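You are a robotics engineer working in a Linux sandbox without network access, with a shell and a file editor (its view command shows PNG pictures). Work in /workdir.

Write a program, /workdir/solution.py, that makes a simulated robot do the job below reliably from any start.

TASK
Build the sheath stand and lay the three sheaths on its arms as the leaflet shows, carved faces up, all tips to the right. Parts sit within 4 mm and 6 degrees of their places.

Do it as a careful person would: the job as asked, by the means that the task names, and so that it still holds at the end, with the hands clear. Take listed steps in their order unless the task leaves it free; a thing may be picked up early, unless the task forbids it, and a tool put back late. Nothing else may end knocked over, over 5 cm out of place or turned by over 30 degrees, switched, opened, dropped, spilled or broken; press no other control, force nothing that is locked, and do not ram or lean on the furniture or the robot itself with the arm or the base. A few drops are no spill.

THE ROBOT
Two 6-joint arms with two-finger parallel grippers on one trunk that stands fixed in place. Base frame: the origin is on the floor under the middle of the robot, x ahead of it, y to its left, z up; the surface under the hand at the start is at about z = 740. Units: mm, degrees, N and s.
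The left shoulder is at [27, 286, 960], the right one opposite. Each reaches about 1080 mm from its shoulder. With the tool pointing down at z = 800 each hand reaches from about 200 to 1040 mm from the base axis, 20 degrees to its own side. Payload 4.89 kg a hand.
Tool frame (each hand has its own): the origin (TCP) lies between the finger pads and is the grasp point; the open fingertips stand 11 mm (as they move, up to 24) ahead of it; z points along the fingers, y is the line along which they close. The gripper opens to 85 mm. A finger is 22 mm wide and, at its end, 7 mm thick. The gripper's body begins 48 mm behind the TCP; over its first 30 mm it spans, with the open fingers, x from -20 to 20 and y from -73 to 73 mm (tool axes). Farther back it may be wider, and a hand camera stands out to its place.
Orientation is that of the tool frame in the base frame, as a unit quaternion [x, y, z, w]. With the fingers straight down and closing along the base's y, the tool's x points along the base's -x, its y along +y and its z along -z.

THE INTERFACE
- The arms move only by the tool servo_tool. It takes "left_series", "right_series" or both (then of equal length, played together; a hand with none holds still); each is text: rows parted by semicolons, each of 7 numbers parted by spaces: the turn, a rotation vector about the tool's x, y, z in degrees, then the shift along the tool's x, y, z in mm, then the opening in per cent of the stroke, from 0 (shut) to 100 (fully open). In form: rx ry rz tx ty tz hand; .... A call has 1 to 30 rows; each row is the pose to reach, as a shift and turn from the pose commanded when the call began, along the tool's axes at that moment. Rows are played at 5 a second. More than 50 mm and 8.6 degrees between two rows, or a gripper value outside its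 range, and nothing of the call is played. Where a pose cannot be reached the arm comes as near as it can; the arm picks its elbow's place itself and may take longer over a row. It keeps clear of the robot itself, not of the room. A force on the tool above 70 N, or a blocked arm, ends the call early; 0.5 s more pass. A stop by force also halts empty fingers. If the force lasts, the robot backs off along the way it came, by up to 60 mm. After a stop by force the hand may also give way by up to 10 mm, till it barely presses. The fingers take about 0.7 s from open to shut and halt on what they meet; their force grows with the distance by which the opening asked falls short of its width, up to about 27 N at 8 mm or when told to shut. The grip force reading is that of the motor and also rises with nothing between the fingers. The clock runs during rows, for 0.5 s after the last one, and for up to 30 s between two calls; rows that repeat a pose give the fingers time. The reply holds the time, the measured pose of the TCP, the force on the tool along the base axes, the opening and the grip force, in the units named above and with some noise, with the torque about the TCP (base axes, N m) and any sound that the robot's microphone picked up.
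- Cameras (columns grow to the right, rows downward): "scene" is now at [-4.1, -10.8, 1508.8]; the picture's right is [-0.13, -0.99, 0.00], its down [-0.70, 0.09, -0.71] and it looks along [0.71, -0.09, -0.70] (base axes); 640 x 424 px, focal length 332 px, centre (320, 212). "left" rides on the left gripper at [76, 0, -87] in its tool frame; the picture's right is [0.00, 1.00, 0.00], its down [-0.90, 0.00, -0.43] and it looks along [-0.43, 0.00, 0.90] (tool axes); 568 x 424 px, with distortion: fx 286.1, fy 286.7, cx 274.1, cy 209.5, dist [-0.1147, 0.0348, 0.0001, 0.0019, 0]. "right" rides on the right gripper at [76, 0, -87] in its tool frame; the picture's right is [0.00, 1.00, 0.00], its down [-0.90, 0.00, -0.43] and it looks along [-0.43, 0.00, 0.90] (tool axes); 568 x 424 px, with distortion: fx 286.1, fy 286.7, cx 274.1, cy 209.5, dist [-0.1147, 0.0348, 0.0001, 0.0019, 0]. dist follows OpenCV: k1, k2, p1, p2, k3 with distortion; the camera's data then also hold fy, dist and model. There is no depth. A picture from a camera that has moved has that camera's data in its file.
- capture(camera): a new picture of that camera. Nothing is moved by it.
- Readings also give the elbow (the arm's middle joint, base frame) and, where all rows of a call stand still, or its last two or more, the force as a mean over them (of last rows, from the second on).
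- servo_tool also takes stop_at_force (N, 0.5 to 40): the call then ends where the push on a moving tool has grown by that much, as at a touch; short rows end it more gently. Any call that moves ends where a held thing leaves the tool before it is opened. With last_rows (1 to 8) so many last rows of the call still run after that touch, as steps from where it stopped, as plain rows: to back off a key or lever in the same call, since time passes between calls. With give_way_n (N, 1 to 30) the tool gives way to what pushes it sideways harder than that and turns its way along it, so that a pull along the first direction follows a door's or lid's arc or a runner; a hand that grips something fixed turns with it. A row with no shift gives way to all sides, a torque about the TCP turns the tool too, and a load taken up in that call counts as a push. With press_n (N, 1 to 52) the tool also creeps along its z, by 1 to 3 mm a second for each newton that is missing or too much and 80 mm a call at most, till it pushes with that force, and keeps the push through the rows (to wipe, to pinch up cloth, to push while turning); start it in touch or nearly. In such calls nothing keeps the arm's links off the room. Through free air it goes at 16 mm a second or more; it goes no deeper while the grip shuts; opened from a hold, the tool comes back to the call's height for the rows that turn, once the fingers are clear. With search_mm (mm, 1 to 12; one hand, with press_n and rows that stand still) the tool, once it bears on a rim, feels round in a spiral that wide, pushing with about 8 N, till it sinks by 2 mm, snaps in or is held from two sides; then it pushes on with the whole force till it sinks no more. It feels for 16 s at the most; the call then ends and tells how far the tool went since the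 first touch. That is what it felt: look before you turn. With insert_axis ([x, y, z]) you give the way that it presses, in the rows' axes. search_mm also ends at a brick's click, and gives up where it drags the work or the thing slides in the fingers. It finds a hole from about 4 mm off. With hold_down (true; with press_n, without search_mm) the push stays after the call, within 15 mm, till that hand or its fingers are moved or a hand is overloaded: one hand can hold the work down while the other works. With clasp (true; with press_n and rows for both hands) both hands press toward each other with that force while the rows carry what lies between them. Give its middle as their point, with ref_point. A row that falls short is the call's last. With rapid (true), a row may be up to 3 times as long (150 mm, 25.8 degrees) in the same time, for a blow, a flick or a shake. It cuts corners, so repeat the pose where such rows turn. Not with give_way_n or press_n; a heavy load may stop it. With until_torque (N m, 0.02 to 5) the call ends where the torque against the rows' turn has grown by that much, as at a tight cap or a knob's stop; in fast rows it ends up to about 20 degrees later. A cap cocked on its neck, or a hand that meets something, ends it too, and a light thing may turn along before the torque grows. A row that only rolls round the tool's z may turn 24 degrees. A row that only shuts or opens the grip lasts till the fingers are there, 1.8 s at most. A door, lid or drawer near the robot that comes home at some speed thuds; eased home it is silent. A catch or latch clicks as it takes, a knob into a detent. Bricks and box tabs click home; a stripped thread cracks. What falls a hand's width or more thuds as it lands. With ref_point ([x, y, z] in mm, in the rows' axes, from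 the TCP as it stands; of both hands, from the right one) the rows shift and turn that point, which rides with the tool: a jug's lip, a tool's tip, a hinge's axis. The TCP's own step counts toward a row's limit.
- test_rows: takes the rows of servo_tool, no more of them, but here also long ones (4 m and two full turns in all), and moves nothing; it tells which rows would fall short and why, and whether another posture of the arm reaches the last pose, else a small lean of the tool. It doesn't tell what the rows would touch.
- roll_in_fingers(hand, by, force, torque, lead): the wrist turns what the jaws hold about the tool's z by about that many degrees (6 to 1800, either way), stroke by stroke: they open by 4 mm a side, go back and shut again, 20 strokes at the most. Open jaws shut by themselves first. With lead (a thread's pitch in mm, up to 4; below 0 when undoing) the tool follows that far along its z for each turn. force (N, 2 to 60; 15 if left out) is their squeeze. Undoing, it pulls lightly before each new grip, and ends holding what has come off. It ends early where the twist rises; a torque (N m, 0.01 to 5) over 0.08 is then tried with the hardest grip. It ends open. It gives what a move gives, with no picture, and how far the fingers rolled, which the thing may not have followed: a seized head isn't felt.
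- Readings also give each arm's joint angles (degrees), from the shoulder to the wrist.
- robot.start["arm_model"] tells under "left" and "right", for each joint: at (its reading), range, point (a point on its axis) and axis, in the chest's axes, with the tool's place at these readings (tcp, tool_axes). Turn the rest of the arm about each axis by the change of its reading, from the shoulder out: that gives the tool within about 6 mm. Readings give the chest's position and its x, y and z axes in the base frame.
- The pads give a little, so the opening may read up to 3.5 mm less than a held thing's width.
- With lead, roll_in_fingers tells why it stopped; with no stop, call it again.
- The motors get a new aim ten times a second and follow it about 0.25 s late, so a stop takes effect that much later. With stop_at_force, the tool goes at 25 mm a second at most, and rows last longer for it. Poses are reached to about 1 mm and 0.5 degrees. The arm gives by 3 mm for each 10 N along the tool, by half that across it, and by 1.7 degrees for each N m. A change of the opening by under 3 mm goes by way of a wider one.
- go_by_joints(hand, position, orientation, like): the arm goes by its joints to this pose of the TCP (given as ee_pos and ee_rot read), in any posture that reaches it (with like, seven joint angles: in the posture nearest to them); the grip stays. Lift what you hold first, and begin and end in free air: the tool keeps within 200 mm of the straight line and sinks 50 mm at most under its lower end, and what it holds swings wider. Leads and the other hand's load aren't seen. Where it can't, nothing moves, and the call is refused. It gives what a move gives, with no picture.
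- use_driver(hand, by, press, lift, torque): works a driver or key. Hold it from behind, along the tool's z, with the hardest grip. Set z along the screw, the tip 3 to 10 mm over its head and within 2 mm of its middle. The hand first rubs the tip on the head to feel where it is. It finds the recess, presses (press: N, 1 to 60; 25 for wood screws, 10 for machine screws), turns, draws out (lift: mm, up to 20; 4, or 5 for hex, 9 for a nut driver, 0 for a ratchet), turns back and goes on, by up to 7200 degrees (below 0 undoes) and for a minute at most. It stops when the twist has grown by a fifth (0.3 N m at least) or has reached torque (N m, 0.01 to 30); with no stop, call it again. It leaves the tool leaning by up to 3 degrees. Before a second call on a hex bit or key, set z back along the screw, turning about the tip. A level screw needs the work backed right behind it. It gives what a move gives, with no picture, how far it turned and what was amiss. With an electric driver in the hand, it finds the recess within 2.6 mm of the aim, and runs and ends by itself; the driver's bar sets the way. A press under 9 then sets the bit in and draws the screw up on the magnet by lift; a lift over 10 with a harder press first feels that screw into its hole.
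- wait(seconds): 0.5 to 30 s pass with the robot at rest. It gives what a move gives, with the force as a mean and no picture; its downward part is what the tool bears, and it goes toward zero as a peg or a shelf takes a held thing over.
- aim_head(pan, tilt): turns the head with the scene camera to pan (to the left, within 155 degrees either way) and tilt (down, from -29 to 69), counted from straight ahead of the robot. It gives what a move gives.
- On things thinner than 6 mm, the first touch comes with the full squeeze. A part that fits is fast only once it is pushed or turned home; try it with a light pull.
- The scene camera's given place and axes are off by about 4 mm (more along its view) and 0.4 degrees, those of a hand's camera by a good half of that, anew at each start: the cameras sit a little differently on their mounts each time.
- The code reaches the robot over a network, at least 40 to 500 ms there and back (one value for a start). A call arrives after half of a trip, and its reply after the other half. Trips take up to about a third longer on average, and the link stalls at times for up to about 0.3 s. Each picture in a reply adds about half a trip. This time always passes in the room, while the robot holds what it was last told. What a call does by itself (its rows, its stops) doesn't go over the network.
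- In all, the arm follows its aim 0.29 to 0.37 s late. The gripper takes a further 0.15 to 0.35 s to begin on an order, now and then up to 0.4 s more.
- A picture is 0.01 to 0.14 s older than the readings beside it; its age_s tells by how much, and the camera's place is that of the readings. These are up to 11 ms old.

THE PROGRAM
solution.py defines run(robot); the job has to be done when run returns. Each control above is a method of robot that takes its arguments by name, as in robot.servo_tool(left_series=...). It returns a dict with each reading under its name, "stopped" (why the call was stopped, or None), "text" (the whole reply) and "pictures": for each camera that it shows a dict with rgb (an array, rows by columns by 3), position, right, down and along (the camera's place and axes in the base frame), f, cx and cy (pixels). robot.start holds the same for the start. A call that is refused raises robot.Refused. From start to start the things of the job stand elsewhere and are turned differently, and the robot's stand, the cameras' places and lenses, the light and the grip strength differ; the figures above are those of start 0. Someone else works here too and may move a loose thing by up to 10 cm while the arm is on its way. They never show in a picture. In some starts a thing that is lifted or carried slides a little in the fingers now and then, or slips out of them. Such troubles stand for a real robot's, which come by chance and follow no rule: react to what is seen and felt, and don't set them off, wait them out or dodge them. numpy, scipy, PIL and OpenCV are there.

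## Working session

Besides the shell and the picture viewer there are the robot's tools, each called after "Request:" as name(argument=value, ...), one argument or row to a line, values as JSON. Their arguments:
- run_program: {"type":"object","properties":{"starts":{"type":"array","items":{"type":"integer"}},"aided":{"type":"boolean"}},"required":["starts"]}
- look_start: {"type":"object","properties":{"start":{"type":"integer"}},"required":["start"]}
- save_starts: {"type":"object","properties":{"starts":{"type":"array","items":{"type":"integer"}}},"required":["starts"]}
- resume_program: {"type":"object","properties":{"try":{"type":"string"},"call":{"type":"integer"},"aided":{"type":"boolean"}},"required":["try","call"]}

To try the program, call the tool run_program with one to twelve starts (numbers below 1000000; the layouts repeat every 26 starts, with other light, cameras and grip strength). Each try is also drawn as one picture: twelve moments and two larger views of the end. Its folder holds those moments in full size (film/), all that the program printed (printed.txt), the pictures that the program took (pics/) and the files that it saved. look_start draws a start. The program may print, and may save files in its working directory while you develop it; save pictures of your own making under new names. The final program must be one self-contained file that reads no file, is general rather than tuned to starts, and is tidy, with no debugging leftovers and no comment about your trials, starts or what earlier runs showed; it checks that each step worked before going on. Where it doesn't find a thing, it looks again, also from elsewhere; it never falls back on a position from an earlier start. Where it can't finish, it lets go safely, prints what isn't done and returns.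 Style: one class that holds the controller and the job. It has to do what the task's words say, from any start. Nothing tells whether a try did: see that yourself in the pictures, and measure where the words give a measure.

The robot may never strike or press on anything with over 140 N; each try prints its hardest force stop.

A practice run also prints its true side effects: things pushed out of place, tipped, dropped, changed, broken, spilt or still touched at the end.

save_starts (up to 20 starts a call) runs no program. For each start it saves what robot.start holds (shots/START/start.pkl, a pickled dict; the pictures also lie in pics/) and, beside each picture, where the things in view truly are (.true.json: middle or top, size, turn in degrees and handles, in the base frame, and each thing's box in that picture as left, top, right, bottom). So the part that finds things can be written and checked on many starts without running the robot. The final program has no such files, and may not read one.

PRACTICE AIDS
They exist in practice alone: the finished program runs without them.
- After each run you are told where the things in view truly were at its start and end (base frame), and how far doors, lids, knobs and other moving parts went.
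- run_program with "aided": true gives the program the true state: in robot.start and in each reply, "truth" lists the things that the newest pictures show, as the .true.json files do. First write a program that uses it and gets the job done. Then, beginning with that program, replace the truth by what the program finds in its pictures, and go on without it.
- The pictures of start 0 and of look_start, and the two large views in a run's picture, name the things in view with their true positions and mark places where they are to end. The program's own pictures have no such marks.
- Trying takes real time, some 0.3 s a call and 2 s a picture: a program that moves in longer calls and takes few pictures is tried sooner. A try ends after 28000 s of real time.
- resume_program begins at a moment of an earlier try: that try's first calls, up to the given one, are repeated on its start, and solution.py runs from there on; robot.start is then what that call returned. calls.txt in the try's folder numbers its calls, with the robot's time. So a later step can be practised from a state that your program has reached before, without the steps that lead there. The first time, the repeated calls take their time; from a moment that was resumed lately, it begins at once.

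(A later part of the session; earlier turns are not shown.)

```bash
cd /workdir && cat src/00_head.py src/10_geom.py src/20_shapes.py src/25_robot.py
```

```text
from functools import lru_cache
from itertools import chain, product
from types import SimpleNamespace as Record

import cv2
import numpy as np
from scipy.sparse.csgraph import dijkstra
from scipy.spatial.transform import Rotation

HANDS = ("left", "right")
OTHER = {"left": "right", "right": "left"}
TABLE = 740.0


# ---------------------------------------------------------------- poses and boxes

EX, EY, EZ = np.eye(3)


def unit(v):
    v = np.asarray(v, float)
    return v / np.maximum(np.linalg.norm(v, axis=-1, keepdims=True), 1e-9)


def pose(shift=(0, 0, 0), turn=(0, 0, 0)):
    """4x4 pose from a shift and a rotation vector in degrees (or a 3x3 matrix)."""
    T = np.eye(4)
    turn = np.asarray(turn, float)
    T[:3, :3] = turn if turn.ndim == 2 else cv2.Rodrigues(np.radians(turn))[0]
    T[:3, 3] = shift
    return T


def inverse(T):
    return np.linalg.inv(T)


def turn_of(T):
    """Rotation vector of a pose, in degrees."""
    return Rotation.from_matrix(T[..., :3, :3]).as_rotvec(degrees=True)


def apart(A, B):
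    """Distance and angle between two poses."""
    D = inverse(A) @ B
    return np.linalg.norm(D[..., :3, 3], axis=-1), np.linalg.norm(turn_of(D), axis=-1)


def shifted(T, shift):
    """The pose moved along the base axes."""
    T = T.copy()
    T[..., :3, 3] += shift
    return T


def between(A, B, share):
    """The pose that lies the given share of the way from A to B."""
    R = A[:3, :3] @ pose(turn=turn_of(inverse(A) @ B) * share)[:3, :3]
    return pose(A[:3, 3] + (B[:3, 3] - A[:3, 3]) * share, R)


def facing(z, y, at=(0, 0, 0)):
    """Pose with the given z axis and a y axis as near as can be to the given one."""
    z = unit(z)
    y = unit(y - z * np.dot(y, z))
    return pose(at, np.column_stack([np.cross(y, z), y, z]))


def heading(degrees):
    return np.array([np.cos(np.radians(degrees)), np.sin(np.radians(degrees)), 0.0])


def carry(T, points):
    return points @ T[:3, :3].T + T[:3, 3]


def box(x, y, z, T=np.eye(4)):
    """A box from its ranges, as a 3x5 array: axes, middle, half sizes."""
    span = np.array([x, y, z], float)
    return np.column_stack([T[:3, :3], carry(T, span.mean(1)), np.abs(span[:, 1] - span[:, 0]) / 2])


def bar(a, b, half_x, half_thick):
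    """A box from a to b, which lie in a plane of constant x."""
    a, b = np.asarray(a, float), np.asarray(b, float)
    T = facing(b - a, np.cross(b - a, EX), a)
    return box((-half_x, half_x), (-half_thick, half_thick), (0, np.linalg.norm(b - a)), T)


def drum(radius, z, T=np.eye(4)):
    """Three boxes that together are close to a cylinder about z."""
    return [box((-radius, radius), (-.55 * radius, .55 * radius), z, T @ pose(turn=EZ * a))
            for a in (0, 60, 120)]


def placed(T, boxes):
    """Boxes (k, 3, 5) carried by one pose, or by each of several: (..., k, 3, 5)."""
    out = T[..., None, :3, :3] @ boxes
    out[..., 3] += T[..., None, :3, 3]
    out[..., 4] = boxes[..., 4]
    return out


def corners_of(boxes):
    signs = np.array(list(product((-1, 1), repeat=3)))
    return boxes[:, None, :, 3] + (signs * boxes[:, None, :, 4]) @ boxes[:, :, :3].transpose(0, 2, 1)


def separation(a, b):
    """Gap between the boxes of each pair along their best separating axis; below 0 if they overlap."""
    ax, bx = a[:, :, :3].transpose(0, 2, 1), b[:, :, :3].transpose(0, 2, 1)
    crossed = np.cross(ax[:, :, None], bx[:, None]).reshape(-1, 9, 3)
    length = np.linalg.norm(crossed, axis=2, keepdims=True)
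    axes = np.concatenate([ax, bx, np.where(length > 1e-3, crossed / (length + 1e-12), ax[:, :1])], 1)
    extent = np.abs(axes @ a[:, :, :3]) @ a[:, :, 4:] + np.abs(axes @ b[:, :, :3]) @ b[:, :, 4:]
    return (np.abs(axes @ (a[:, :, 3:4] - b[:, :, 3:4])) - extent)[..., 0].max(1)


def gaps(movers, fixed, limit=30.0):
    """Least gap, up to the limit, between each set of boxes (n, k, 3, 5) and the fixed boxes."""
    result = np.full(len(movers), float(limit))
    if not len(fixed) or not len(movers):
        return result
    flat = movers.reshape(-1, 3, 5)
    extents = [(np.abs(b[:, :, :3]) @ b[:, :, 4:])[..., 0] for b in (flat, fixed)]
    near = np.ones((len(flat), len(fixed)), bool)
    for k in range(3):
        near &= (np.abs(flat[:, k, 3, None] - fixed[:, k, 3])
                 < extents[0][:, k, None] + extents[1][:, k] + limit)
    i, j = np.nonzero(near)
    for s in range(0, len(i), 20000):
        ii, jj = i[s:s + 20000], j[s:s + 20000]
        np.minimum.at(result, ii // movers.shape[1], separation(flat[ii], fixed[jj]))
    return result


def hidden(points, eye, boxes, grow=0.0):
    """Which points have a box between themselves and the eye."""
    if not len(boxes) or not len(points):
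        return np.zeros(len(points), bool)
    axes, half = boxes[:, :, :3], np.maximum(boxes[:, None, :, 4] + grow, 0.1)
    start = (eye - boxes[:, None, :, 3]) @ axes
    ray = (points - eye) @ axes
    ray = np.where(np.abs(ray) < 1e-9, 1e-9, ray)
    one, two = (-half - start) / ray, (half - start) / ray
    enter, leave = np.minimum(one, two).max(2), np.maximum(one, two).min(2)
    return ((enter < leave) & (enter < 1) & (enter > 0)).any(0)


# ---------------------------------------------------------------- the kit

SMOOTH, RIDGE, GROOVE = 0, 1, 2
POST_X, POST_Y = 75.0, 28.0         # the mortises on the base: x to the right, y to the back
DOWEL_Y = -12.0                     # on an upright, from its middle
HOLES_Z = (-47.4, 7.7, 62.7)


def loft(rings, crease=50.0):
    """Edges of a solid made of polygons stacked along their normal: (from, to, normal, normal, kind)."""
    rings = np.asarray(rings, float)
    axis = unit(rings[-1].mean(0) - rings[0].mean(0))
    if np.cross(rings[0], np.roll(rings[0], -1, 0)).sum(0) @ axis < 0:
        rings = rings[:, ::-1]
    ahead = np.roll(rings, -1, 1)
    sides = unit(np.cross(ahead[1:] - rings[:-1], rings[1:] - ahead[:-1]))
    cap = np.broadcast_to(axis, sides[:1].shape)
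    faces = np.concatenate([-cap, sides, cap])
    found = []
    for a, b, n, m in chain(
            zip(*(v.reshape(-1, 3) for v in (rings, ahead, faces[:-1], faces[1:]))),
            zip(*(v.reshape(-1, 3) for v in (rings[:-1], rings[1:], sides, np.roll(sides, 1, 1))))):
        sharp = n @ m < np.cos(np.radians(crease))
        found.append((a, b, n, m, SMOOTH if not sharp else RIDGE if np.cross(n, m) @ (b - a) < 0 else GROOVE))
    return found


def prism(outline, axis, half):
    """Edges of a polygon, given in the other two axes, drawn out along an axis."""
    return loft([np.insert(np.array(outline, float), axis, side, axis=1) for side in (-half, half)], 25)


def lathe(profile, at=(0, 0, 0), sides=16):
    """Edges of a round solid about z, from (radius, z) pairs."""
    return loft([[heading(360 * k / sides) * r + EZ * z + at for k in range(sides)] for r, z in profile], 70)


def rim(middle, u, v):
    """Edges round a rectangular hole with half sides u and v, in a face that looks along u x v."""
    middle, u, v = (np.asarray(w, float) for w in (middle, u, v))
    corners = [middle + u + v, middle - u + v, middle - u - v, middle + u - v]
    normal = unit(np.cross(u, v))
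    return [(corners[k - 1], corners[k], normal, normal, RIDGE) for k in range(4)]


def shape(stuff, edges, boxes, step, rests, pinches, core=None, balance=(0, 0, 0), folds=1):
    """A part's model.

    rests: the part's axes that can point up when it lies on the table.
    pinches: (closing axis, width, points between the fingers).
    core: boxes inside the part, where its boxes stand out beyond its edges.
    folds: in how many ways it can be turned about its z and stay the same.
    """
    rows = []
    for a, b, n, m, sharpness in edges:
        length = np.linalg.norm(b - a)
        count = max(1, int(round(length / step)))
        rows += [[*(a + (b - a) * (k + .5) / count), *unit(b - a), *n, *m, sharpness, length / count / step]
                 for k in range(count)]
    rows, boxes = np.array(rows), np.array(boxes)
    corners = corners_of(boxes).reshape(-1, 3)
    return Record(stuff=stuff, points=rows[:, :3], along=rows[:, 3:6], normals=(rows[:, 6:9], rows[:, 9:12]),
                  sharpness=rows[:, 12], share=np.minimum(rows[:, 13], 1), boxes=boxes, corners=corners,
                  core=boxes if core is None else np.array(core), half=np.abs(corners).max(0),
                  rests=rests, pinches=pinches, balance=np.array(balance, float),
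                  twins=np.array([pose(turn=EZ * 360 * k / folds) for k in range(folds)]))


def base_shape():
    edges = prism([(-125, -70), (125, -70), (125, 70), (-125, 70)], 2, 14)
    for x in (-POST_X, POST_X):
        edges += rim((x, POST_Y, 14), EX * 10.4, EY * 20.4)
    boxes = [box((-125, 125), (-70, 7.6), (-14, 14)), box((-125, 125), (48.4, 70), (-14, 14)),
             box((-125, 125), (7.6, 48.4), (-14, -6))]
    boxes += [box(x, (7.6, 48.4), (-6, 14)) for x in ((-125, -85.4), (-64.6, 64.6), (85.4, 125))]
    return shape("oak", edges, boxes, 5, [EZ], [(EX, 39.6, [(x, POST_Y, 10) for x in (-105.2, 105.2)])],
                 core=[box((-125, 125), (-70, 70), (-14, 14))])


def upright_shape():
    edges = prism([(-20, -113), (20, -113), (20, -93), (27, -93), (27, 101.6), (20.4, 101.6), (20.4, 88.6),
                   (7.6, 88.6), (7.6, 101.6), (-27, 101.6), (-27, -93), (-20, -93)], 0, 10)
    edges += lathe([(4, 101.6), (4, 111), (2.5, 113)], EY * DOWEL_Y, 12)
    for z in HOLES_Z:
        edges += rim((0, -27, z), EX * 5.5, EZ * 6.5)
    boxes = [box((-10, 10), (-20, 20), (-113, -93)), box((-10, 10), (-27, 27), (-93, 88.6)),
             box((-10, 10), (-27, 7.6), (88.6, 101.6)), box((-10, 10), (20.4, 27), (88.6, 101.6)),
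             box((-3, 3), (DOWEL_Y - 3, DOWEL_Y + 3), (101.6, 113))]
    points = [(0, 0, z) for z in range(-60, 61, 15)]
    return shape("oak", edges, boxes, 3, [EX, -EX, EY, -EY], [(EY, 54, points), (EX, 20, points)])


def rail_shape():
    side = [(110, 13), (110, -13), (85.7, -13), (85.7, 0), (64.3, 0), (64.3, -13)]
    edges = prism(side + [(-x, z) for x, z in side[::-1]], 1, 6)
    boxes = [box((-110, 110), (-6, 6), (0, 13))]
    boxes += [box(x, (-6, 6), (-13, 0)) for x in ((-110, -85.7), (-64.3, 64.3), (85.7, 110))]
    points = [(x, 0, 0) for x in range(-45, 46, 15)]
    return shape("oak", edges, boxes, 3, [EZ, -EZ, EY], [(EY, 12, points), (EZ, 26, points)], folds=2)


def arm_shape():
    edges = prism([(42.7, -11.5), (42.7, .3), (-32.3, .3), (-37.2, 11.2), (-42.7, 11.2), (-42.7, -5),
                   (-36.3, -11.5)], 0, 5)
    boxes = [box((-5, 5), (-36.3, 42.7), (-11.5, .3)), box((-5, 5), (-42.7, -36.3), (-5, 11.2))]
    points = [(0, y, -5.6) for y in (-20, -10, 0, 15, 30)]
    return shape("rosewood", edges, boxes, 2, [EZ, EX, -EX], [(EX, 10, points), (EZ, 12, points)],
                 balance=(0, -3, -5))


def finial_shape():
    edges = lathe([(11, -14.5), (10.9, -6.6), (8.5, -1.5), (10.8, 3.6), (10.7, 7.4), (7.4, 12), (1, 14.5)],
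                  sides=24)
    return shape("brass", edges, drum(11, (-14.5, 14)), 2, [EZ, EX], [(EY, 22, [(0, 0, 0)])],
                 core=[box((-5, 5), (-5, 5), (-14, 12))], folds=12)


def sheath_shape(stuff, half):
    """A sheath with its tip toward +x and its carved face toward +z."""
    sections = np.array([(-half, 21.7, 9.7), (half - 34.5, 14.5, 9.3), (half - 17, 10.8, 9), (half, 3.4, 4.7)])

    def breadth(x):
        return np.interp(x, sections[:, 0], sections[:, 1])

    rings = [[(x, sy * (w - c * (1 - np.cos(a))), sz * (t - c * (1 - np.sin(a))))
              for sy, sz in ((1, 1), (-1, 1), (-1, -1), (1, -1)) for a in np.radians([0, 45, 90][::sy * sz])]
             for x, w, t in sections for c in [min(3.5, w / 4)]]
    edges = loft(rings, 60)
    for share, side, up in product((.069, .33, .582, .881), (-5, 5), (1, -1)):
        x = half * (2 * share - 1) + side
        ends = [np.array([x, s * (breadth(x) - 4), 9.8 * up]) for s in (-1, 1)]
        edges.append((*ends, EZ * up, EZ * up, RIDGE))
    cuts = np.r_[np.linspace(-half, half - 34.5, 6), half - 17, half]
    boxes = [box(x, (-breadth(np.mean(x)), breadth(np.mean(x))), (-10, 10)) for x in zip(cuts, cuts[1:])]
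    places = np.arange(-half + 20, half - 35, 10)
    pinches = [(EY, 2 * breadth(x - 8), [(x, 0, 0)]) for x in places] + [(EZ, 19, [(x, 0, 0) for x in places[::2]])]
    return shape(stuff, edges, boxes, 4, [EZ, -EZ], pinches, core=[box((-half, half - 30), (-12, 12), (-7, 7))],
                 balance=(-12, 0, 0))


KIT = {"base": base_shape(), "upright": upright_shape(), "rail": rail_shape(), "arm": arm_shape(),
       "finial": finial_shape(), "dark sheath": sheath_shape("rosewood", 145),
       "red sheath": sheath_shape("red", 132.5), "pale sheath": sheath_shape("pale", 120)}


# ---------------------------------------------------------------- the robot's body

SHOULDER = np.array([60.0, 420.0, 960.0])       # of the left arm; the right one is its mirror image
UPPER_ARM, FOREARM, WRIST_SIDE, WRIST, TOOL = 425.0, 392.0, 134.0, 100.0, 242.0
JOINT_LOW = np.array([-80, -40, 17, 5, 14, -171])
JOINT_HIGH = np.array([80, 105, 150, 265, 145, 171])
MIRROR = {"left": np.eye(4), "right": np.diag([1.0, -1, 1, 1])}
STROKE = 85.0
CAMERA = facing((-.431, 0, .9024), np.array([-.9024, 0, -.431]), (76, 0, -87))


def fingertip(width):
    """How far the fingertips stand ahead of the TCP at this opening."""
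    return np.sqrt(57.15 ** 2 - (width / 2 - 4.9) ** 2) - 32.6


@lru_cache(maxsize=None)
def gripper(width):
    """Boxes round a hand, in the tool's frame, at an opening in whole mm; the four of the fingers come first."""
    half, tip = width / 2, fingertip(width)
    fingers, links = [], []
    for s in (1, -1):
        knee = (0, s * (57 + half * .2), -58 - half * .45)
        fingers += [box((-11, 11), (s * half, s * (half + 7)), (tip - 38, tip)),
                    box((-9, 9), (s * half, s * (half + 12)), (tip - 38, tip - 4))]
        links += [box((-14, 14), (s * (half + 1), s * (half + 28)), (tip - 51, tip - 38)),
                  bar((0, s * (half + 8), tip - 40), (0, s * 12.7, -77), 20, 7),
                  bar((0, s * (half + 24), tip - 43), knee, 14, 8), bar(knee, (0, s * 30, -82), 14, 8)]
    body = [box((-20, 20), (-24, 24), (-80, -47)), box((-20, 20), (-43, 43), (-95, -66)),
            box((-61, -30), (-19, 19), (-113, -76)), box((-22, 22), (-14, 14), (-24, 3), CAMERA),
            box((30, 70), (-12, 12), (-122, -98))]
    return np.array(fingers + links + body + drum(39, (-190, -84)) + drum(43, (-298, -190)))


def hand_boxes(width):
    return gripper(int(round(min(max(width, 0), STROKE))))


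def joints(hand, T):
    """Joint angles (..., 6) for tool poses, with the elbow up; the elbow's is 0 where a pose is too far."""
    T = MIRROR[hand] @ T @ MIRROR[hand]
    z = T[..., :3, 2]
    wrist = T[..., :3, 3] - TOOL * z - SHOULDER
    away = np.maximum(np.hypot(wrist[..., 0], wrist[..., 1]), WRIST_SIDE)
    pan = np.arctan2(wrist[..., 1], wrist[..., 0]) + np.arcsin(WRIST_SIDE / away)
    c, s = np.cos(pan), np.sin(pan)
    swing = np.arccos(np.clip(z[..., 0] * s - z[..., 1] * c, -1, 1))
    pitch = np.arctan2(-z[..., 0] * c - z[..., 1] * s, -z[..., 2])
    out = wrist[..., 0] * c + wrist[..., 1] * s - WRIST * np.cos(pitch)
    up = wrist[..., 2] + WRIST * np.sin(pitch)
    elbow = np.arccos(np.clip((out ** 2 + up ** 2 - UPPER_ARM ** 2 - FOREARM ** 2) / (2 * UPPER_ARM * FOREARM), -1, 1))
    lift = np.arctan2(out, up) - np.arctan2(FOREARM * np.sin(elbow), UPPER_ARM + FOREARM * np.cos(elbow))
    axis = np.stack([c * np.cos(pitch), s * np.cos(pitch), -np.sin(pitch)], -1)
    roll = np.arctan2((axis * T[..., :3, 1]).sum(-1), -(axis * T[..., :3, 0]).sum(-1))
    return np.degrees(np.stack([-pan, lift, elbow, lift + elbow - pitch, swing, -roll], -1))


def leeway(q):
    """Degrees that the tightest joint has left; below 0 where the pose is out of reach."""
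    return np.minimum(q - JOINT_LOW, JOINT_HIGH - q).min(-1)


def posture(hand, q):
    """Tool poses (n, 4, 4) and boxes round the arm's links (n, 5, 3, 5) for joint angles (n, 6)."""
    pan, lift, elbow, bend, swing, roll = np.radians(q).T[:, :, None]
    out, side = np.cos(pan) * EX - np.sin(pan) * EY, np.sin(pan) * EX + np.cos(pan) * EY
    upper, lower, axis = (np.sin(a) * out + np.cos(a) * EZ
                          for a in (lift, lift + elbow, lift + elbow - bend + np.pi / 2))
    at_elbow = SHOULDER + UPPER_ARM * upper
    at_wrist = at_elbow + FOREARM * lower
    z = np.sin(swing) * np.cross(side, axis) - np.cos(swing) * side
    x = -np.cos(roll) * axis + np.sin(roll) * np.cross(z, axis)
    T = np.tile(np.eye(4), (len(q), 1, 1))
    T[:, :3] = np.stack([x, np.cross(z, x), z, at_wrist - WRIST_SIDE * side + WRIST * axis + TOOL * z], -1)
    links = [(upper, SHOULDER + UPPER_ARM / 2 * upper - 138 * side, (55, 55, UPPER_ARM / 2)),
             (lower, at_elbow - 72 * side, (58, 130, 58)),
             (lower, at_elbow + FOREARM / 2 * lower - 7 * side, (42, 42, FOREARM / 2)),
             (axis, at_wrist - 20 * side, (41, 75, 41)), (axis, at_wrist - WRIST_SIDE * side, (41, 41, 60))]
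    boxes = np.stack([np.stack([np.cross(side, along), side, along, middle, np.broadcast_to(half, middle.shape)], -1)
                      for along, middle, half in links], 1)
    return MIRROR[hand] @ T @ MIRROR[hand], placed(MIRROR[hand], boxes)


def limb(hand, T, width):
    """Boxes round one arm and its hand."""
    return np.concatenate([placed(T, hand_boxes(width)), posture(hand, joints(hand, T[None]))[1][0]])
```

```bash
cd /workdir && cat src/30_vision.py
```

```text
# ---------------------------------------------------------------- pictures

# Hues as (log red/green, log green/blue), counted from the table's own: the two ends of each one's range.
HUES = {"table": ((0, 0), (.01, .01)), "oak": ((.13, .13), (.22, .27)), "rosewood": ((.12, -.055), (.21, -.03)),
        "red": ((.38, .02), (.65, .08)), "pale": ((.02, .115), (.05, .17)), "brass": ((-.02, .3), (.25, 1.2)),
        "grey": ((-.13, -.11), (-.3, -.35))}
FAR = 560.0                         # what is farther from a camera is too small to judge
SEEK = (9, 7, 5, 4, 3, 2)           # how far, in pixels, each round of a fit looks for an edge
COLOUR_AXES = np.array([[.5, .6, .4], [1.8, -1.8, 0], [.5, .9, -1.4]], np.float32)


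def hues_of(rgb):
    """For each pixel: log red/green, log green/blue and log brightness."""
    r, g, b = cv2.split(np.log(cv2.GaussianBlur(rgb.astype(np.float32), (0, 0), .7) + 4))
    return np.dstack([r - g, g - b, g])


def commonest(hues, start, radii):
    """The densest hue near a first guess, with its brightness."""
    for radius in radii:
        near = np.linalg.norm(hues[:, :2] - start[:2], axis=1) < radius
        if near.sum() > 300:
            start = np.median(hues[near], axis=0)
    return start


def materials(hues, table):
    """For each material, a picture of how likely each pixel is to show it."""
    light = hues[..., 2] - table[2]
    u, v = hues[..., 0] - table[0] + .06 * light, hues[..., 1] - table[1] + .04 * light
    spread = .028 + .9 * np.exp(-hues[..., 2])
    odds = {}
    for name, (a, b) in HUES.items():
        du, dv = b[0] - a[0], b[1] - a[1]
        share = np.clip(((u - a[0]) * du + (v - a[1]) * dv) / (du * du + dv * dv), 0, 1)
        miss = np.hypot(u - a[0] - share * du, v - a[1] - share * dv) / spread
        odds[name] = (1 + miss * miss / 6) ** -4 * (.3 if name == "brass" else 1)
    odds["pale"] = odds["pale"] / (1 + np.exp(-(light + .25) * 8))
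    total = sum(odds.values()) + 1e-3
    shares = {name: (p / total).astype(np.float32) for name, p in odds.items()}
    shares["paper"] = (shares["grey"] * (light > .1)).astype(np.float32)
    return shares


def project(view, local):
    """Pixel places of points given in the camera's frame."""
    depth = np.maximum(local[..., 2], 1.0)
    x, y = local[..., 0] / depth, local[..., 1] / depth
    k1, k2, p1, p2, k3 = view.dist
    r = np.minimum(x * x + y * y, 3.0)
    gain = 1 + r * (k1 + r * (k2 + r * k3))
    return np.stack([(x * gain + 2 * p1 * x * y + p2 * (r + 2 * x * x)) * view.fx + view.cx,
                     (y * gain + 2 * p2 * x * y + p1 * (r + 2 * y * y)) * view.fy + view.cy], -1)


def within(view, pixels, margin=3):
    rows, columns = view.rgb.shape[:2]
    return ((pixels > margin) & (pixels < np.array([columns, rows]) - 1 - margin)).all(-1)


def sample(image, pixels):
    """The image's values at an (n, m) array of pixel places."""
    pixels = pixels.astype(np.float32)
    return cv2.remap(image, pixels[..., 0], pixels[..., 1], cv2.INTER_LINEAR, borderMode=cv2.BORDER_REPLICATE)


def edges_seen(model, T, eye, screens):
    """Indices of the edge points that show from the eye when the part stands at T, and how much would unscreened."""
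    local = carry(inverse(T), eye)
    sight = unit(local - model.points)
    one, two = ((n * sight).sum(1) for n in model.normals)
    most, least = np.maximum(one, two), np.minimum(one, two)
    outline = (most > 0) & (least <= 0)
    shown = np.select([model.sharpness == SMOOTH, model.sharpness == RIDGE],
                      [outline, outline & (most > .1) | (least > .15)], least > .15)
    index = np.nonzero(shown & (np.abs((model.along * sight).sum(1)) < .95))[0]
    index = index[~hidden(model.points[index], local, model.core, -0.4)]
    return index[~hidden(carry(T, model.points[index]), eye, screens, 0.5)], model.share[index].sum()


def edge_lines(view, model, T, index):
    """For edge points of a part at T in the camera's frame: where they show, how far each can be trusted,
    and how it moves across its edge with the part's and the camera's pose."""
    local = carry(T, model.points[index])
    pixels = project(view, local)
    along = unit(project(view, local + model.along[index] @ T[:3, :3].T) - pixels)
    normals = np.stack([-along[:, 1], along[:, 0]], 1)
    pull = ((project(view, local + np.eye(3)[:, None] * .1) - pixels) * normals).sum(2).T * 10
    own = pull @ T[:3, :3]
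    inside = within(view, pixels) & (local[:, 2] > 30) & (local[:, 2] < FAR)
    return Record(pixels=pixels, normals=normals, share=model.share[index] * inside,
                  blur=np.hypot(1, .5 * view.fx / np.maximum(local[:, 2], 30)),
                  by_part=np.hstack([own, np.radians(np.cross(model.points[index], own))]),
                  by_camera=-np.hstack([pull, np.radians(np.cross(local, pull))]))


def nearest_edges(view, pixels, normals, reach):
    """Offset along each normal to the likeliest edge in the picture, and how clear that edge is."""
    steps = np.arange(-reach - 1.5, reach + 1.75, 0.5)
    line = pixels[:, None] + normals[:, None] * steps[:, None]
    side = np.stack([normals[:, 1], -normals[:, 0]], 1)[:, None]
    profile = sum(sample(view.soft, line + side * k) for k in (-1, 0, 1)) / 3
    slope = np.linalg.norm(profile[:, 4:] - profile[:, :-4], axis=2)
    level = profile[..., :1].mean(1) + 30
    steps, before, here, after = steps[3:-3], slope[:, :-2], slope[:, 1:-1], slope[:, 2:]
    clear = np.where((here >= before) & (here > after), 1 - np.exp(-(here / level / 0.09) ** 2), 0)
    best = (clear * (here / level) ** .3 * np.exp(-(steps / reach) ** 2)).argmax(1)
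    pick = np.arange(len(best)), best
    bend = np.minimum(before[pick] - 2 * here[pick] + after[pick], -1e-6)
    return steps[best] + np.clip((before[pick] - after[pick]) / bend / 4, -.3, .3), clear[pick]


def outline_mask(view, boxes):
    """Picture mask of what the boxes cover."""
    mask = np.zeros(view.rgb.shape[:2], np.uint8)
    if len(boxes):
        for local in carry(inverse(view.T), corners_of(boxes)):
            if local[:, 2].min() > 8:
                hull = cv2.convexHull(np.round(project(view, local) * 4).astype(np.int32))
                cv2.fillConvexPoly(mask, hull, 1, shift=2)
    return mask


def plan_view(views, stuff, grid, screens):
    """How surely each point of a level grid shows the material (-1 to 1; 0 where no picture sees it)."""
    total, weights = np.zeros(grid.shape[:2]), np.zeros(grid.shape[:2])
    for view in views:
        blind = cv2.dilate(outline_mask(view, np.concatenate([screens, view.body])), np.ones((3, 3), np.uint8))
        local = carry(inverse(view.T), grid)
        pixels = project(view, local)
        seen = within(view, pixels) & (local[..., 2] > 30) & (sample(blind, pixels) == 0)
        weight = seen * ((view.T[2, 3] - grid[0, 0, 2]) / np.linalg.norm(local, axis=-1)) ** 4
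        total += weight * (2 * sample(view.stuff[stuff], pixels) - 1)
        weights += weight
    return (total / (weights + .01)).astype(np.float32)


def matches(evidence, cell, half, count):
    """The best places for a rectangle on a plan view: (score, row, column, heading)."""
    reach = int(np.hypot(*half) / cell) + 7
    i, j = np.mgrid[-reach:reach + 1, -reach:reach + 1] * cell
    best, turns = np.full(evidence.shape, -9.0), np.zeros(evidence.shape)
    for turn in np.arange(0, 180, 5) if half[0] > 1.5 * half[1] else [0]:
        c, s, _ = heading(turn)
        beyond = np.maximum(np.abs(i * c + j * s) - half[0], np.abs(j * c - i * s) - half[1])
        inner, outer = beyond < 0, (beyond > 4) & (beyond < 11)
        kernel = (inner / inner.sum() - .5 * outer / outer.sum()).astype(np.float32)
        score = cv2.filter2D(evidence, -1, kernel, borderType=cv2.BORDER_CONSTANT) / 1.5
        turns[score > best] = turn
        best = np.maximum(best, score)
    found = []
    for _ in range(count):
        row, column = np.unravel_index(best.argmax(), best.shape)
        found.append((best[row, column], row, column, turns[row, column]))
        across, along = np.mgrid[:best.shape[0], :best.shape[1]]
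        c, s, _ = heading(turns[row, column])
        i, j = (across - row) * cell, (along - column) * cell
        best[(np.abs(i * c + j * s) < half[0]) & (np.abs(j * c - i * s) < half[1] + 8)] = -9
    return found


def lying(model, up, at, turn, level=TABLE):
    """Pose of a part that rests with one of its axes up and its longest level axis at a heading."""
    long = np.eye(3)[np.argmax(model.half * (np.abs(up) < .5))]
    T = facing(EZ, heading(turn)) @ inverse(facing(up, long))
    T[:3, 3] = at[0], at[1], level - (model.corners @ up).min()
    return T


def firmness(shifts, turns):
    """Weights for a fit, from how far each shift (mm) and turn (degrees) may well be off."""
    return np.diag(1 / np.concatenate([np.broadcast_to(shifts, 3), np.broadcast_to(turns, 3)]) ** 2.0)


def firmness_about(axis, along, across, about, tilt):
    """The same, for a thing that can go wrong in one way along an axis and in another across it."""
    one = np.outer(axis, axis)
    weights = np.zeros((6, 6))
    weights[:3, :3] = one / along ** 2 + (np.eye(3) - one) / across ** 2
    weights[3:, 3:] = one / about ** 2 + (np.eye(3) - one) / tilt ** 2
    return weights


def resting(T):
    """Fit weights for a part that lies on the table."""
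    return firmness_about(T[2, :3], .03, 30, 20, .03)


def fit(guesses, views, reaches, loose_mounts=None):
    """Moves each guess (model, T, firm, screens, hand) till its edges lie on those in the pictures.

    A guess with a hand has its T in that tool's frame. Each guess gets a score from 0 to 1, and the
    share of it that the best view shows. With loose_mounts (fit weights), the mounts of the hand
    cameras are fitted too, and their corrections returned.
    """
    size = 12 + 6 * len(guesses)
    mounts = {hand: np.eye(4) for hand in HANDS}
    firsts = [guess.T for guess in guesses]
    for round_, reach in enumerate((*reaches, reaches[-1])):
        normal, pull = np.zeros((size, size)), np.zeros(size)
        blocks = [(mounts[hand], np.eye(4), firmness(1e-3, 1e-4) if loose_mounts is None else loose_mounts)
                  for hand in HANDS]
        blocks += [(guess.T, first, guess.firm) for guess, first in zip(guesses, firsts)]
        for k, (now, first, firm) in enumerate(blocks):
            back = inverse(now) @ first
            normal[6 * k:6 * k + 6, 6 * k:6 * k + 6] = firm
            pull[6 * k:6 * k + 6] = firm @ np.r_[back[:3, 3], turn_of(back)]
        for k, guess in enumerate(guesses):
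            agreeing, seen, guess.sight = 0.0, 3.0, 0.0
            if round_ % 3 == 0:
                guess.shown = {}
            for n, view in enumerate(views):
                eye = view.T @ mounts[view.hand]
                T = view.tools[guess.hand] @ guess.T if guess.hand else guess.T
                if n not in guess.shown:
                    guess.shown[n] = edges_seen(guess.model, T, eye[:3, 3], np.concatenate([guess.screens, view.body]))
                index, whole = guess.shown[n]
                if len(index) < 4:
                    continue
                rows = edge_lines(view, guess.model, inverse(eye) @ T, index)
                offset, clear = nearest_edges(view, rows.pixels, rows.normals, reach)
                weight = clear * rows.share / rows.blur ** 2 / (1 + (offset * 3.5 / reach) ** 2) ** 2
                change = np.hstack([rows.by_camera, rows.by_part])
                slots = np.r_[np.arange(6) + 6 * HANDS.index(view.hand), np.arange(6) + 12 + 6 * k]
                normal[np.ix_(slots, slots)] += change.T @ (change * weight[:, None])
                pull[slots] += change.T @ (weight * offset)
                beside = rows.pixels[:, None] + rows.normals[:, None] * [[-1.5], [1.5]]
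                own_stuff = sample(view.stuff[guess.model.stuff], beside).max(1)
                agreeing += rows.share @ (clear * np.exp(-(offset / rows.blur / 1.1) ** 2) * (.5 + .5 * own_stuff))
                seen += rows.share.sum()
                guess.sight = max(guess.sight, rows.share.sum() / whole)
            guess.score = agreeing / seen
        if round_ < len(reaches):
            steps = [pose(step[:3], step[3:]) for step in np.linalg.solve(normal, pull).reshape(-1, 6)]
            mounts = {hand: mounts[hand] @ step for hand, step in zip(HANDS, steps)}
            for guess, step in zip(guesses, steps[2:]):
                guess.T = guess.T @ step
    return mounts


def weights_from(view, eye, model, T, screens):
    """The fit weights that a picture from the eye's pose would give for a part at T."""
    rows = edge_lines(view, model, inverse(eye) @ T, edges_seen(model, T, eye[:3, 3], screens)[0])
    return rows.by_part.T @ (rows.by_part * (rows.share / rows.blur ** 2 / 2)[:, None])


def doubt(weights, point):
    """How far a point of a part may well be off, in mm, under these fit weights."""
    change = np.hstack([np.eye(3), np.radians(np.cross(np.eye(3), point)).T])
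    return np.sqrt(np.trace(change @ inverse(weights) @ change.T))


def make_view(picture, hand, mount, table, tools, body):
    """A picture made ready for fitting; its table hue is found anew, starting from the given one."""
    axes = Rotation.from_matrix(np.column_stack([picture[k] for k in ("right", "down", "along")])).as_matrix()
    view = Record(hand=hand, rgb=picture["rgb"], T=pose(picture["position"], axes) @ mount, tools=tools, body=body,
                  fx=picture["f"], fy=picture.get("fy", picture["f"]), cx=picture["cx"], cy=picture["cy"],
                  dist=picture.get("dist", np.zeros(5)))
    view.soft = cv2.GaussianBlur(view.rgb.astype(np.float32), (0, 0), .6) @ COLOUR_AXES.T
    hues = hues_of(view.rgb)
    local = carry(inverse(view.T), level_grid((680, 1060), (-540, 540), 5.0))
    pixels = project(view, local)
    on_table = sample(hues, pixels)[within(view, pixels) & (local[..., 2] > 30)]
    view.table = (commonest(on_table, np.median(on_table, axis=0), (.1, .06, .04, .03)) if table is None
                  else commonest(on_table, table, (.04, .03)))
    view.stuff = materials(hues, view.table)
    return view


def level_grid(x, y, cell, level=TABLE):
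    return np.stack(np.meshgrid(np.arange(*x, cell), np.arange(*y, cell), [level], indexing="ij"), -1)[:, :, 0]


def find_leaflet(views):
    """Pose of the middle of the leaflet's lower edge, with x leading away behind it, or None."""
    grid = level_grid((850, 1300), (-600, 600), 3.0)
    paper = cv2.blur(plan_view(views, "paper", grid, np.zeros((0, 3, 5))), (5, 3)) > 0
    rows = paper.argmax(0)
    edge = grid[rows, np.arange(len(rows))][paper.any(0)]
    best, found = 40, None
    for turn in np.arange(-30, 31, .5):
        away = edge @ heading(turn)
        on_line = np.abs(away - away[:, None]) < 3
        if len(edge) and on_line.sum(1).max() > best:
            points = edge[on_line[on_line.sum(1).argmax()]]
            best, found = len(points), pose(np.percentile(points, (2, 98), axis=0).mean(0), EZ * turn)
    return found


def find_lying(model, views, screens, wanted, rests, region):
    """Guesses for parts of one kind that lie on the table, the best first; screens hide what is known."""
    guesses, cell = [], 2.0 if model.half.max() < 50 else 3.0
    for axis in dict.fromkeys(np.abs(up).argmax() for up in rests):
        grid = level_grid(*region, cell, TABLE + 1.2 * model.half[axis])
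        half = np.sort(np.delete(model.half, axis))[::-1]
        for score, row, column, turn in matches(plan_view(views, model.stuff, grid, screens), cell, half, wanted + 2):
            if score < .2:
                break
            at = grid[row, column]
            turns = turn + np.arange(0, 360, 180 if half[0] > 1.5 * half[1] or axis == 2 else 30)
            ways = [lying(model, up, at + heading(way) * slide, way) for up in rests if up[axis] for way in turns
                    for slide in ((0,) if half[0] < 115 else (-9, 0, 9))]
            ways = [Record(model=model, T=T, firm=resting(T), screens=screens, hand=None) for T in ways]
            fit(ways, sorted(views, key=lambda view: -sight_of(view, at))[:3], SEEK)
            guesses += ways
    chosen = []
    for guess in sorted(guesses, key=lambda guess: -guess.score):
        taken = [placed(other.T, model.boxes) for other in chosen] + [screens]
        if guess.sight > .3 and gaps(placed(guess.T, model.boxes)[None], np.concatenate(taken))[0] > -3:
            chosen.append(guess)
    return chosen[:wanted]


def sight_of(view, point):
    """How well a view shows a point: 0 if not at all, more from nearer and nearer the picture's middle."""
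    local = carry(inverse(view.T), point)
    shown = within(view, project(view, local), 15) and not hidden(point[None], view.T[:3, 3], view.body)[0]
    return shown * max(local[2], 0) ** 2 / np.linalg.norm(local) ** 3
```

```bash
cd /workdir && cat src/35_grips.py
```

```text
# ---------------------------------------------------------------- grips and paths

DEPTH = 12.0                        # how far the fingertips reach past the point that they pinch
PLAY = 12.0                         # how much wider than a part the fingers open
STANDOFF = 60.0                     # how far behind its grip a hand stops to look


def backed(tools, distance):
    """Tool poses moved back along their own z."""
    return shifted(tools, -tools[..., :3, 2] * np.asarray(distance)[..., None])


def hands_at(tools, widths):
    """Boxes (n, k, 3, 5) round a hand at each of the poses and openings."""
    return placed(tools, np.array([hand_boxes(width) for width in widths]))


def lowest(boxes):
    return (boxes[..., 2, 3] - (np.abs(boxes[..., 2, :3]) * boxes[..., 4]).sum(-1)).min(-1)


def subset(grips, index):
    return Record(tools=grips.tools[index], widths=grips.widths[index], costs=grips.costs[index])


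@lru_cache(maxsize=None)
def grips_of(name):
    """Every way to pinch a part: the tool's poses in its frame, the widths, and how poor each grip is."""
    model, found = KIT[name], []
    for axis, width, points in model.pinches:
        for point, side, turn in product(points, (1, -1), range(0, 360, 10)):
            z = pose(turn=axis * turn)[:3, :3] @ np.roll(axis, 1)
            found.append((facing(z, axis * side, point + z * (DEPTH - fingertip(width))), width,
                          (np.linalg.norm(point - model.balance) / 40) ** 2))
    grips = Record(**{key: np.array(column) for key, column in zip(("tools", "widths", "costs"), zip(*found))})
    opened, shut = hands_at(grips.tools, grips.widths + PLAY), hands_at(grips.tools, grips.widths)
    grips = subset(grips, (gaps(opened, model.boxes, 3) > 2) & (gaps(shut[:, 4:], model.boxes, 3) > 0))
    count = len(model.twins) if len(model.twins) > 2 else 1
    return Record(tools=(model.twins[:count, None] @ grips.tools).reshape(-1, 4, 4),
                  widths=np.tile(grips.widths, count), costs=np.tile(grips.costs, count))


def grips_from_above(name, T):
    """The grips on a part at T that come from above, each drawn back till its fingertips clear the table."""
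    grips = grips_of(name)
    grips = subset(grips, (T @ grips.tools)[:, 2, 2] < -.6)
    tools = T @ grips.tools
    back = np.maximum(TABLE + 1.5 - lowest(hands_at(tools, grips.widths)[:, :4]), 0) / -tools[:, 2, 2]
    grips.tools, grips.costs = backed(grips.tools, back), grips.costs + (back / 9) ** 2
    return subset(grips, back < DEPTH + 2)


def room_at(hand, tools, widths, fixed, limit=20.0):
    """Gap between an arm and the fixed boxes or the table at each tool pose, less a margin for its bulky parts."""
    q = joints(hand, tools)
    hands, links = hands_at(tools, widths), posture(hand, q)[1]
    return np.min([gaps(hands[:, :4], fixed, limit), gaps(hands[:, 4:], fixed, limit + 2) - 2,
                   gaps(links, fixed, limit + 8) - 8, lowest(np.hstack([hands[:, 4:], links])) - TABLE - 5,
                   np.where((leeway(q) > 0) & (lowest(hands[:, :4]) > TABLE), limit, -99)], axis=0)


def strain(hand, tools, widths, way, fixed, costs, enough=40):
    """The costs plus a charge for each tight place; infinite where there is no room.

    At each pose the hand has to come or go along its fingers while they are open, and along the
    shifts of the way while they are shut. Only the most promising poses are examined.
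    """
    ends = [tools, backed(tools, STANDOFF), shifted(tools, way[-1])]
    slack = np.min([leeway(joints(hand, end)) for end in ends], axis=0)
    costs = np.where(slack > 2, costs + 8 / np.maximum(slack, 1), np.inf)
    order = np.argsort(costs)[:np.isfinite(costs).sum()]
    result = np.full(len(costs), np.inf)
    for start in range(0, min(len(order), 6000), 150):
        index, gap = order[start:start + 150], 20.0
        for shift, back, extra in ([(0, b, PLAY) for b in (0, 20, 40, STANDOFF)] + [(s, 0, 0) for s in (0, *way)]):
            if len(index):
                poses = backed(shifted(tools[index], shift), back)
                gap = np.minimum(gap, room_at(hand, poses, widths[index] + extra, fixed))
                index, gap = index[gap > 1], gap[gap > 1]
        result[index] = costs[index] + 10 / (gap + 1)
        if np.isfinite(result).sum() >= enough:
            break
    return result


def effort(a, b):
    """Rough seconds that an arm needs between two sets of joint angles."""
    return np.linalg.norm((a - b) * (1.6, 1.6, 1.2, 1, 1, .8), axis=-1) / 40


def sweep(hand, a, b, mm, degrees):
    """Tool poses from one set of joint angles to another, in steps no longer than those given."""
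    probe = posture(hand, np.linspace(a, b, 13))[0]
    far, turn = apart(probe[:-1], probe[1:])
    count = max(int(np.ceil(12 * max(far.max() / mm, turn.max() / degrees))), 1)
    return posture(hand, np.linspace(a, b, count + 1))[0]


def straight(A, B, mm=40.0, degrees=7.5):
    """Tool poses along the straight line from A to B, without A."""
    far, turn = apart(A, B)
    count = max(int(np.ceil(max(far / mm, turn / degrees))), 1)
    return [between(A, B, (k + 1) / count) for k in range(count)]


def route(hand, start, goal, width, load, fixed):
    """Tool poses of a free way from start to goal for a hand with a load (boxes in its frame), or None."""
    def room(tools):
        gap = room_at(hand, tools, np.full(len(tools), width), fixed)
        if len(load):
            loads = placed(tools, load)
            gap = np.min([gap, gaps(loads, fixed, 20), lowest(loads) - TABLE], axis=0)
        return np.minimum(gap, np.maximum(lowest(placed(tools, hand_boxes(width)[:4])) - TABLE - 15, 1))

    def free(a, b):
        tools = sweep(hand, a, b, 12, 4)
        ways = [np.add(*apart(end, tools)) for end in (start, goal)]
        needed = np.minimum(15, np.min([gap - 1 + way / 8 for gap, way in zip(end_gaps, ways)], axis=0))
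        return (room(tools) >= needed).all()

    end_gaps = np.minimum(room(np.array([start, goal])), 10)
    side = MIRROR[hand][1, 1]
    stops = [start, goal]
    stops += [shifted(backed(end, back), shift) for end in (start, goal) for back in (0, 70)
              for shift in ((0, 0, 0), (0, 0, 50), (0, 0, 130), (0, 0, 240), (-70, 0, 40), (-30, 120 * side, 90))]
    stops += [shifted(between(start, goal, .5), (x, 0, z)) for x in (0, -90) for z in (80, 200)]
    stops += [pose((620, y * side, 1080), end[:3, :3]) for y in (150, 400) for end in (start, goal, PARKED[hand])]
    q = joints(hand, np.array(stops))
    q = q[(leeway(q) > 1) & (room(np.array(stops)) > 5) | (np.arange(len(q)) < 2)]
    lengths, known = effort(q[:, None], q) + .3, set()
    for _ in range(80):
        before = dijkstra(lengths, indices=1, return_predecessors=True)[1]
        if before[0] < 0:
            return None
        path = [0]
        while path[-1] != 1:
            path.append(before[path[-1]])
        for i, j in zip(path, path[1:]):
            if (i, j) not in known and not free(q[i], q[j]):
                lengths[i, j] = lengths[j, i] = np.inf
                break
            known.add((i, j))
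        else:
            return [T for i, j in zip(path, path[1:]) for T in sweep(hand, q[i], q[j], 42, 7.6)[1:]]
    return None


def camera_at(place, turn=0.0, pitch=0.0):
    """Tool pose that has its camera at the place, turned about the vertical and pitched forward from straight down."""
    T = pose(turn=EZ * turn) @ pose(turn=-EY * pitch) @ facing(-EZ, EY)
    return shifted(T, place - carry(T, CAMERA[:3, 3]))


TURNS = np.array([pose(turn=R) for R in Rotation.random(500, 0).as_matrix()])
PARKED = {hand: MIRROR[hand] @ camera_at((480, 380, 1160), 0, 5) @ MIRROR[hand] for hand in HANDS}
```

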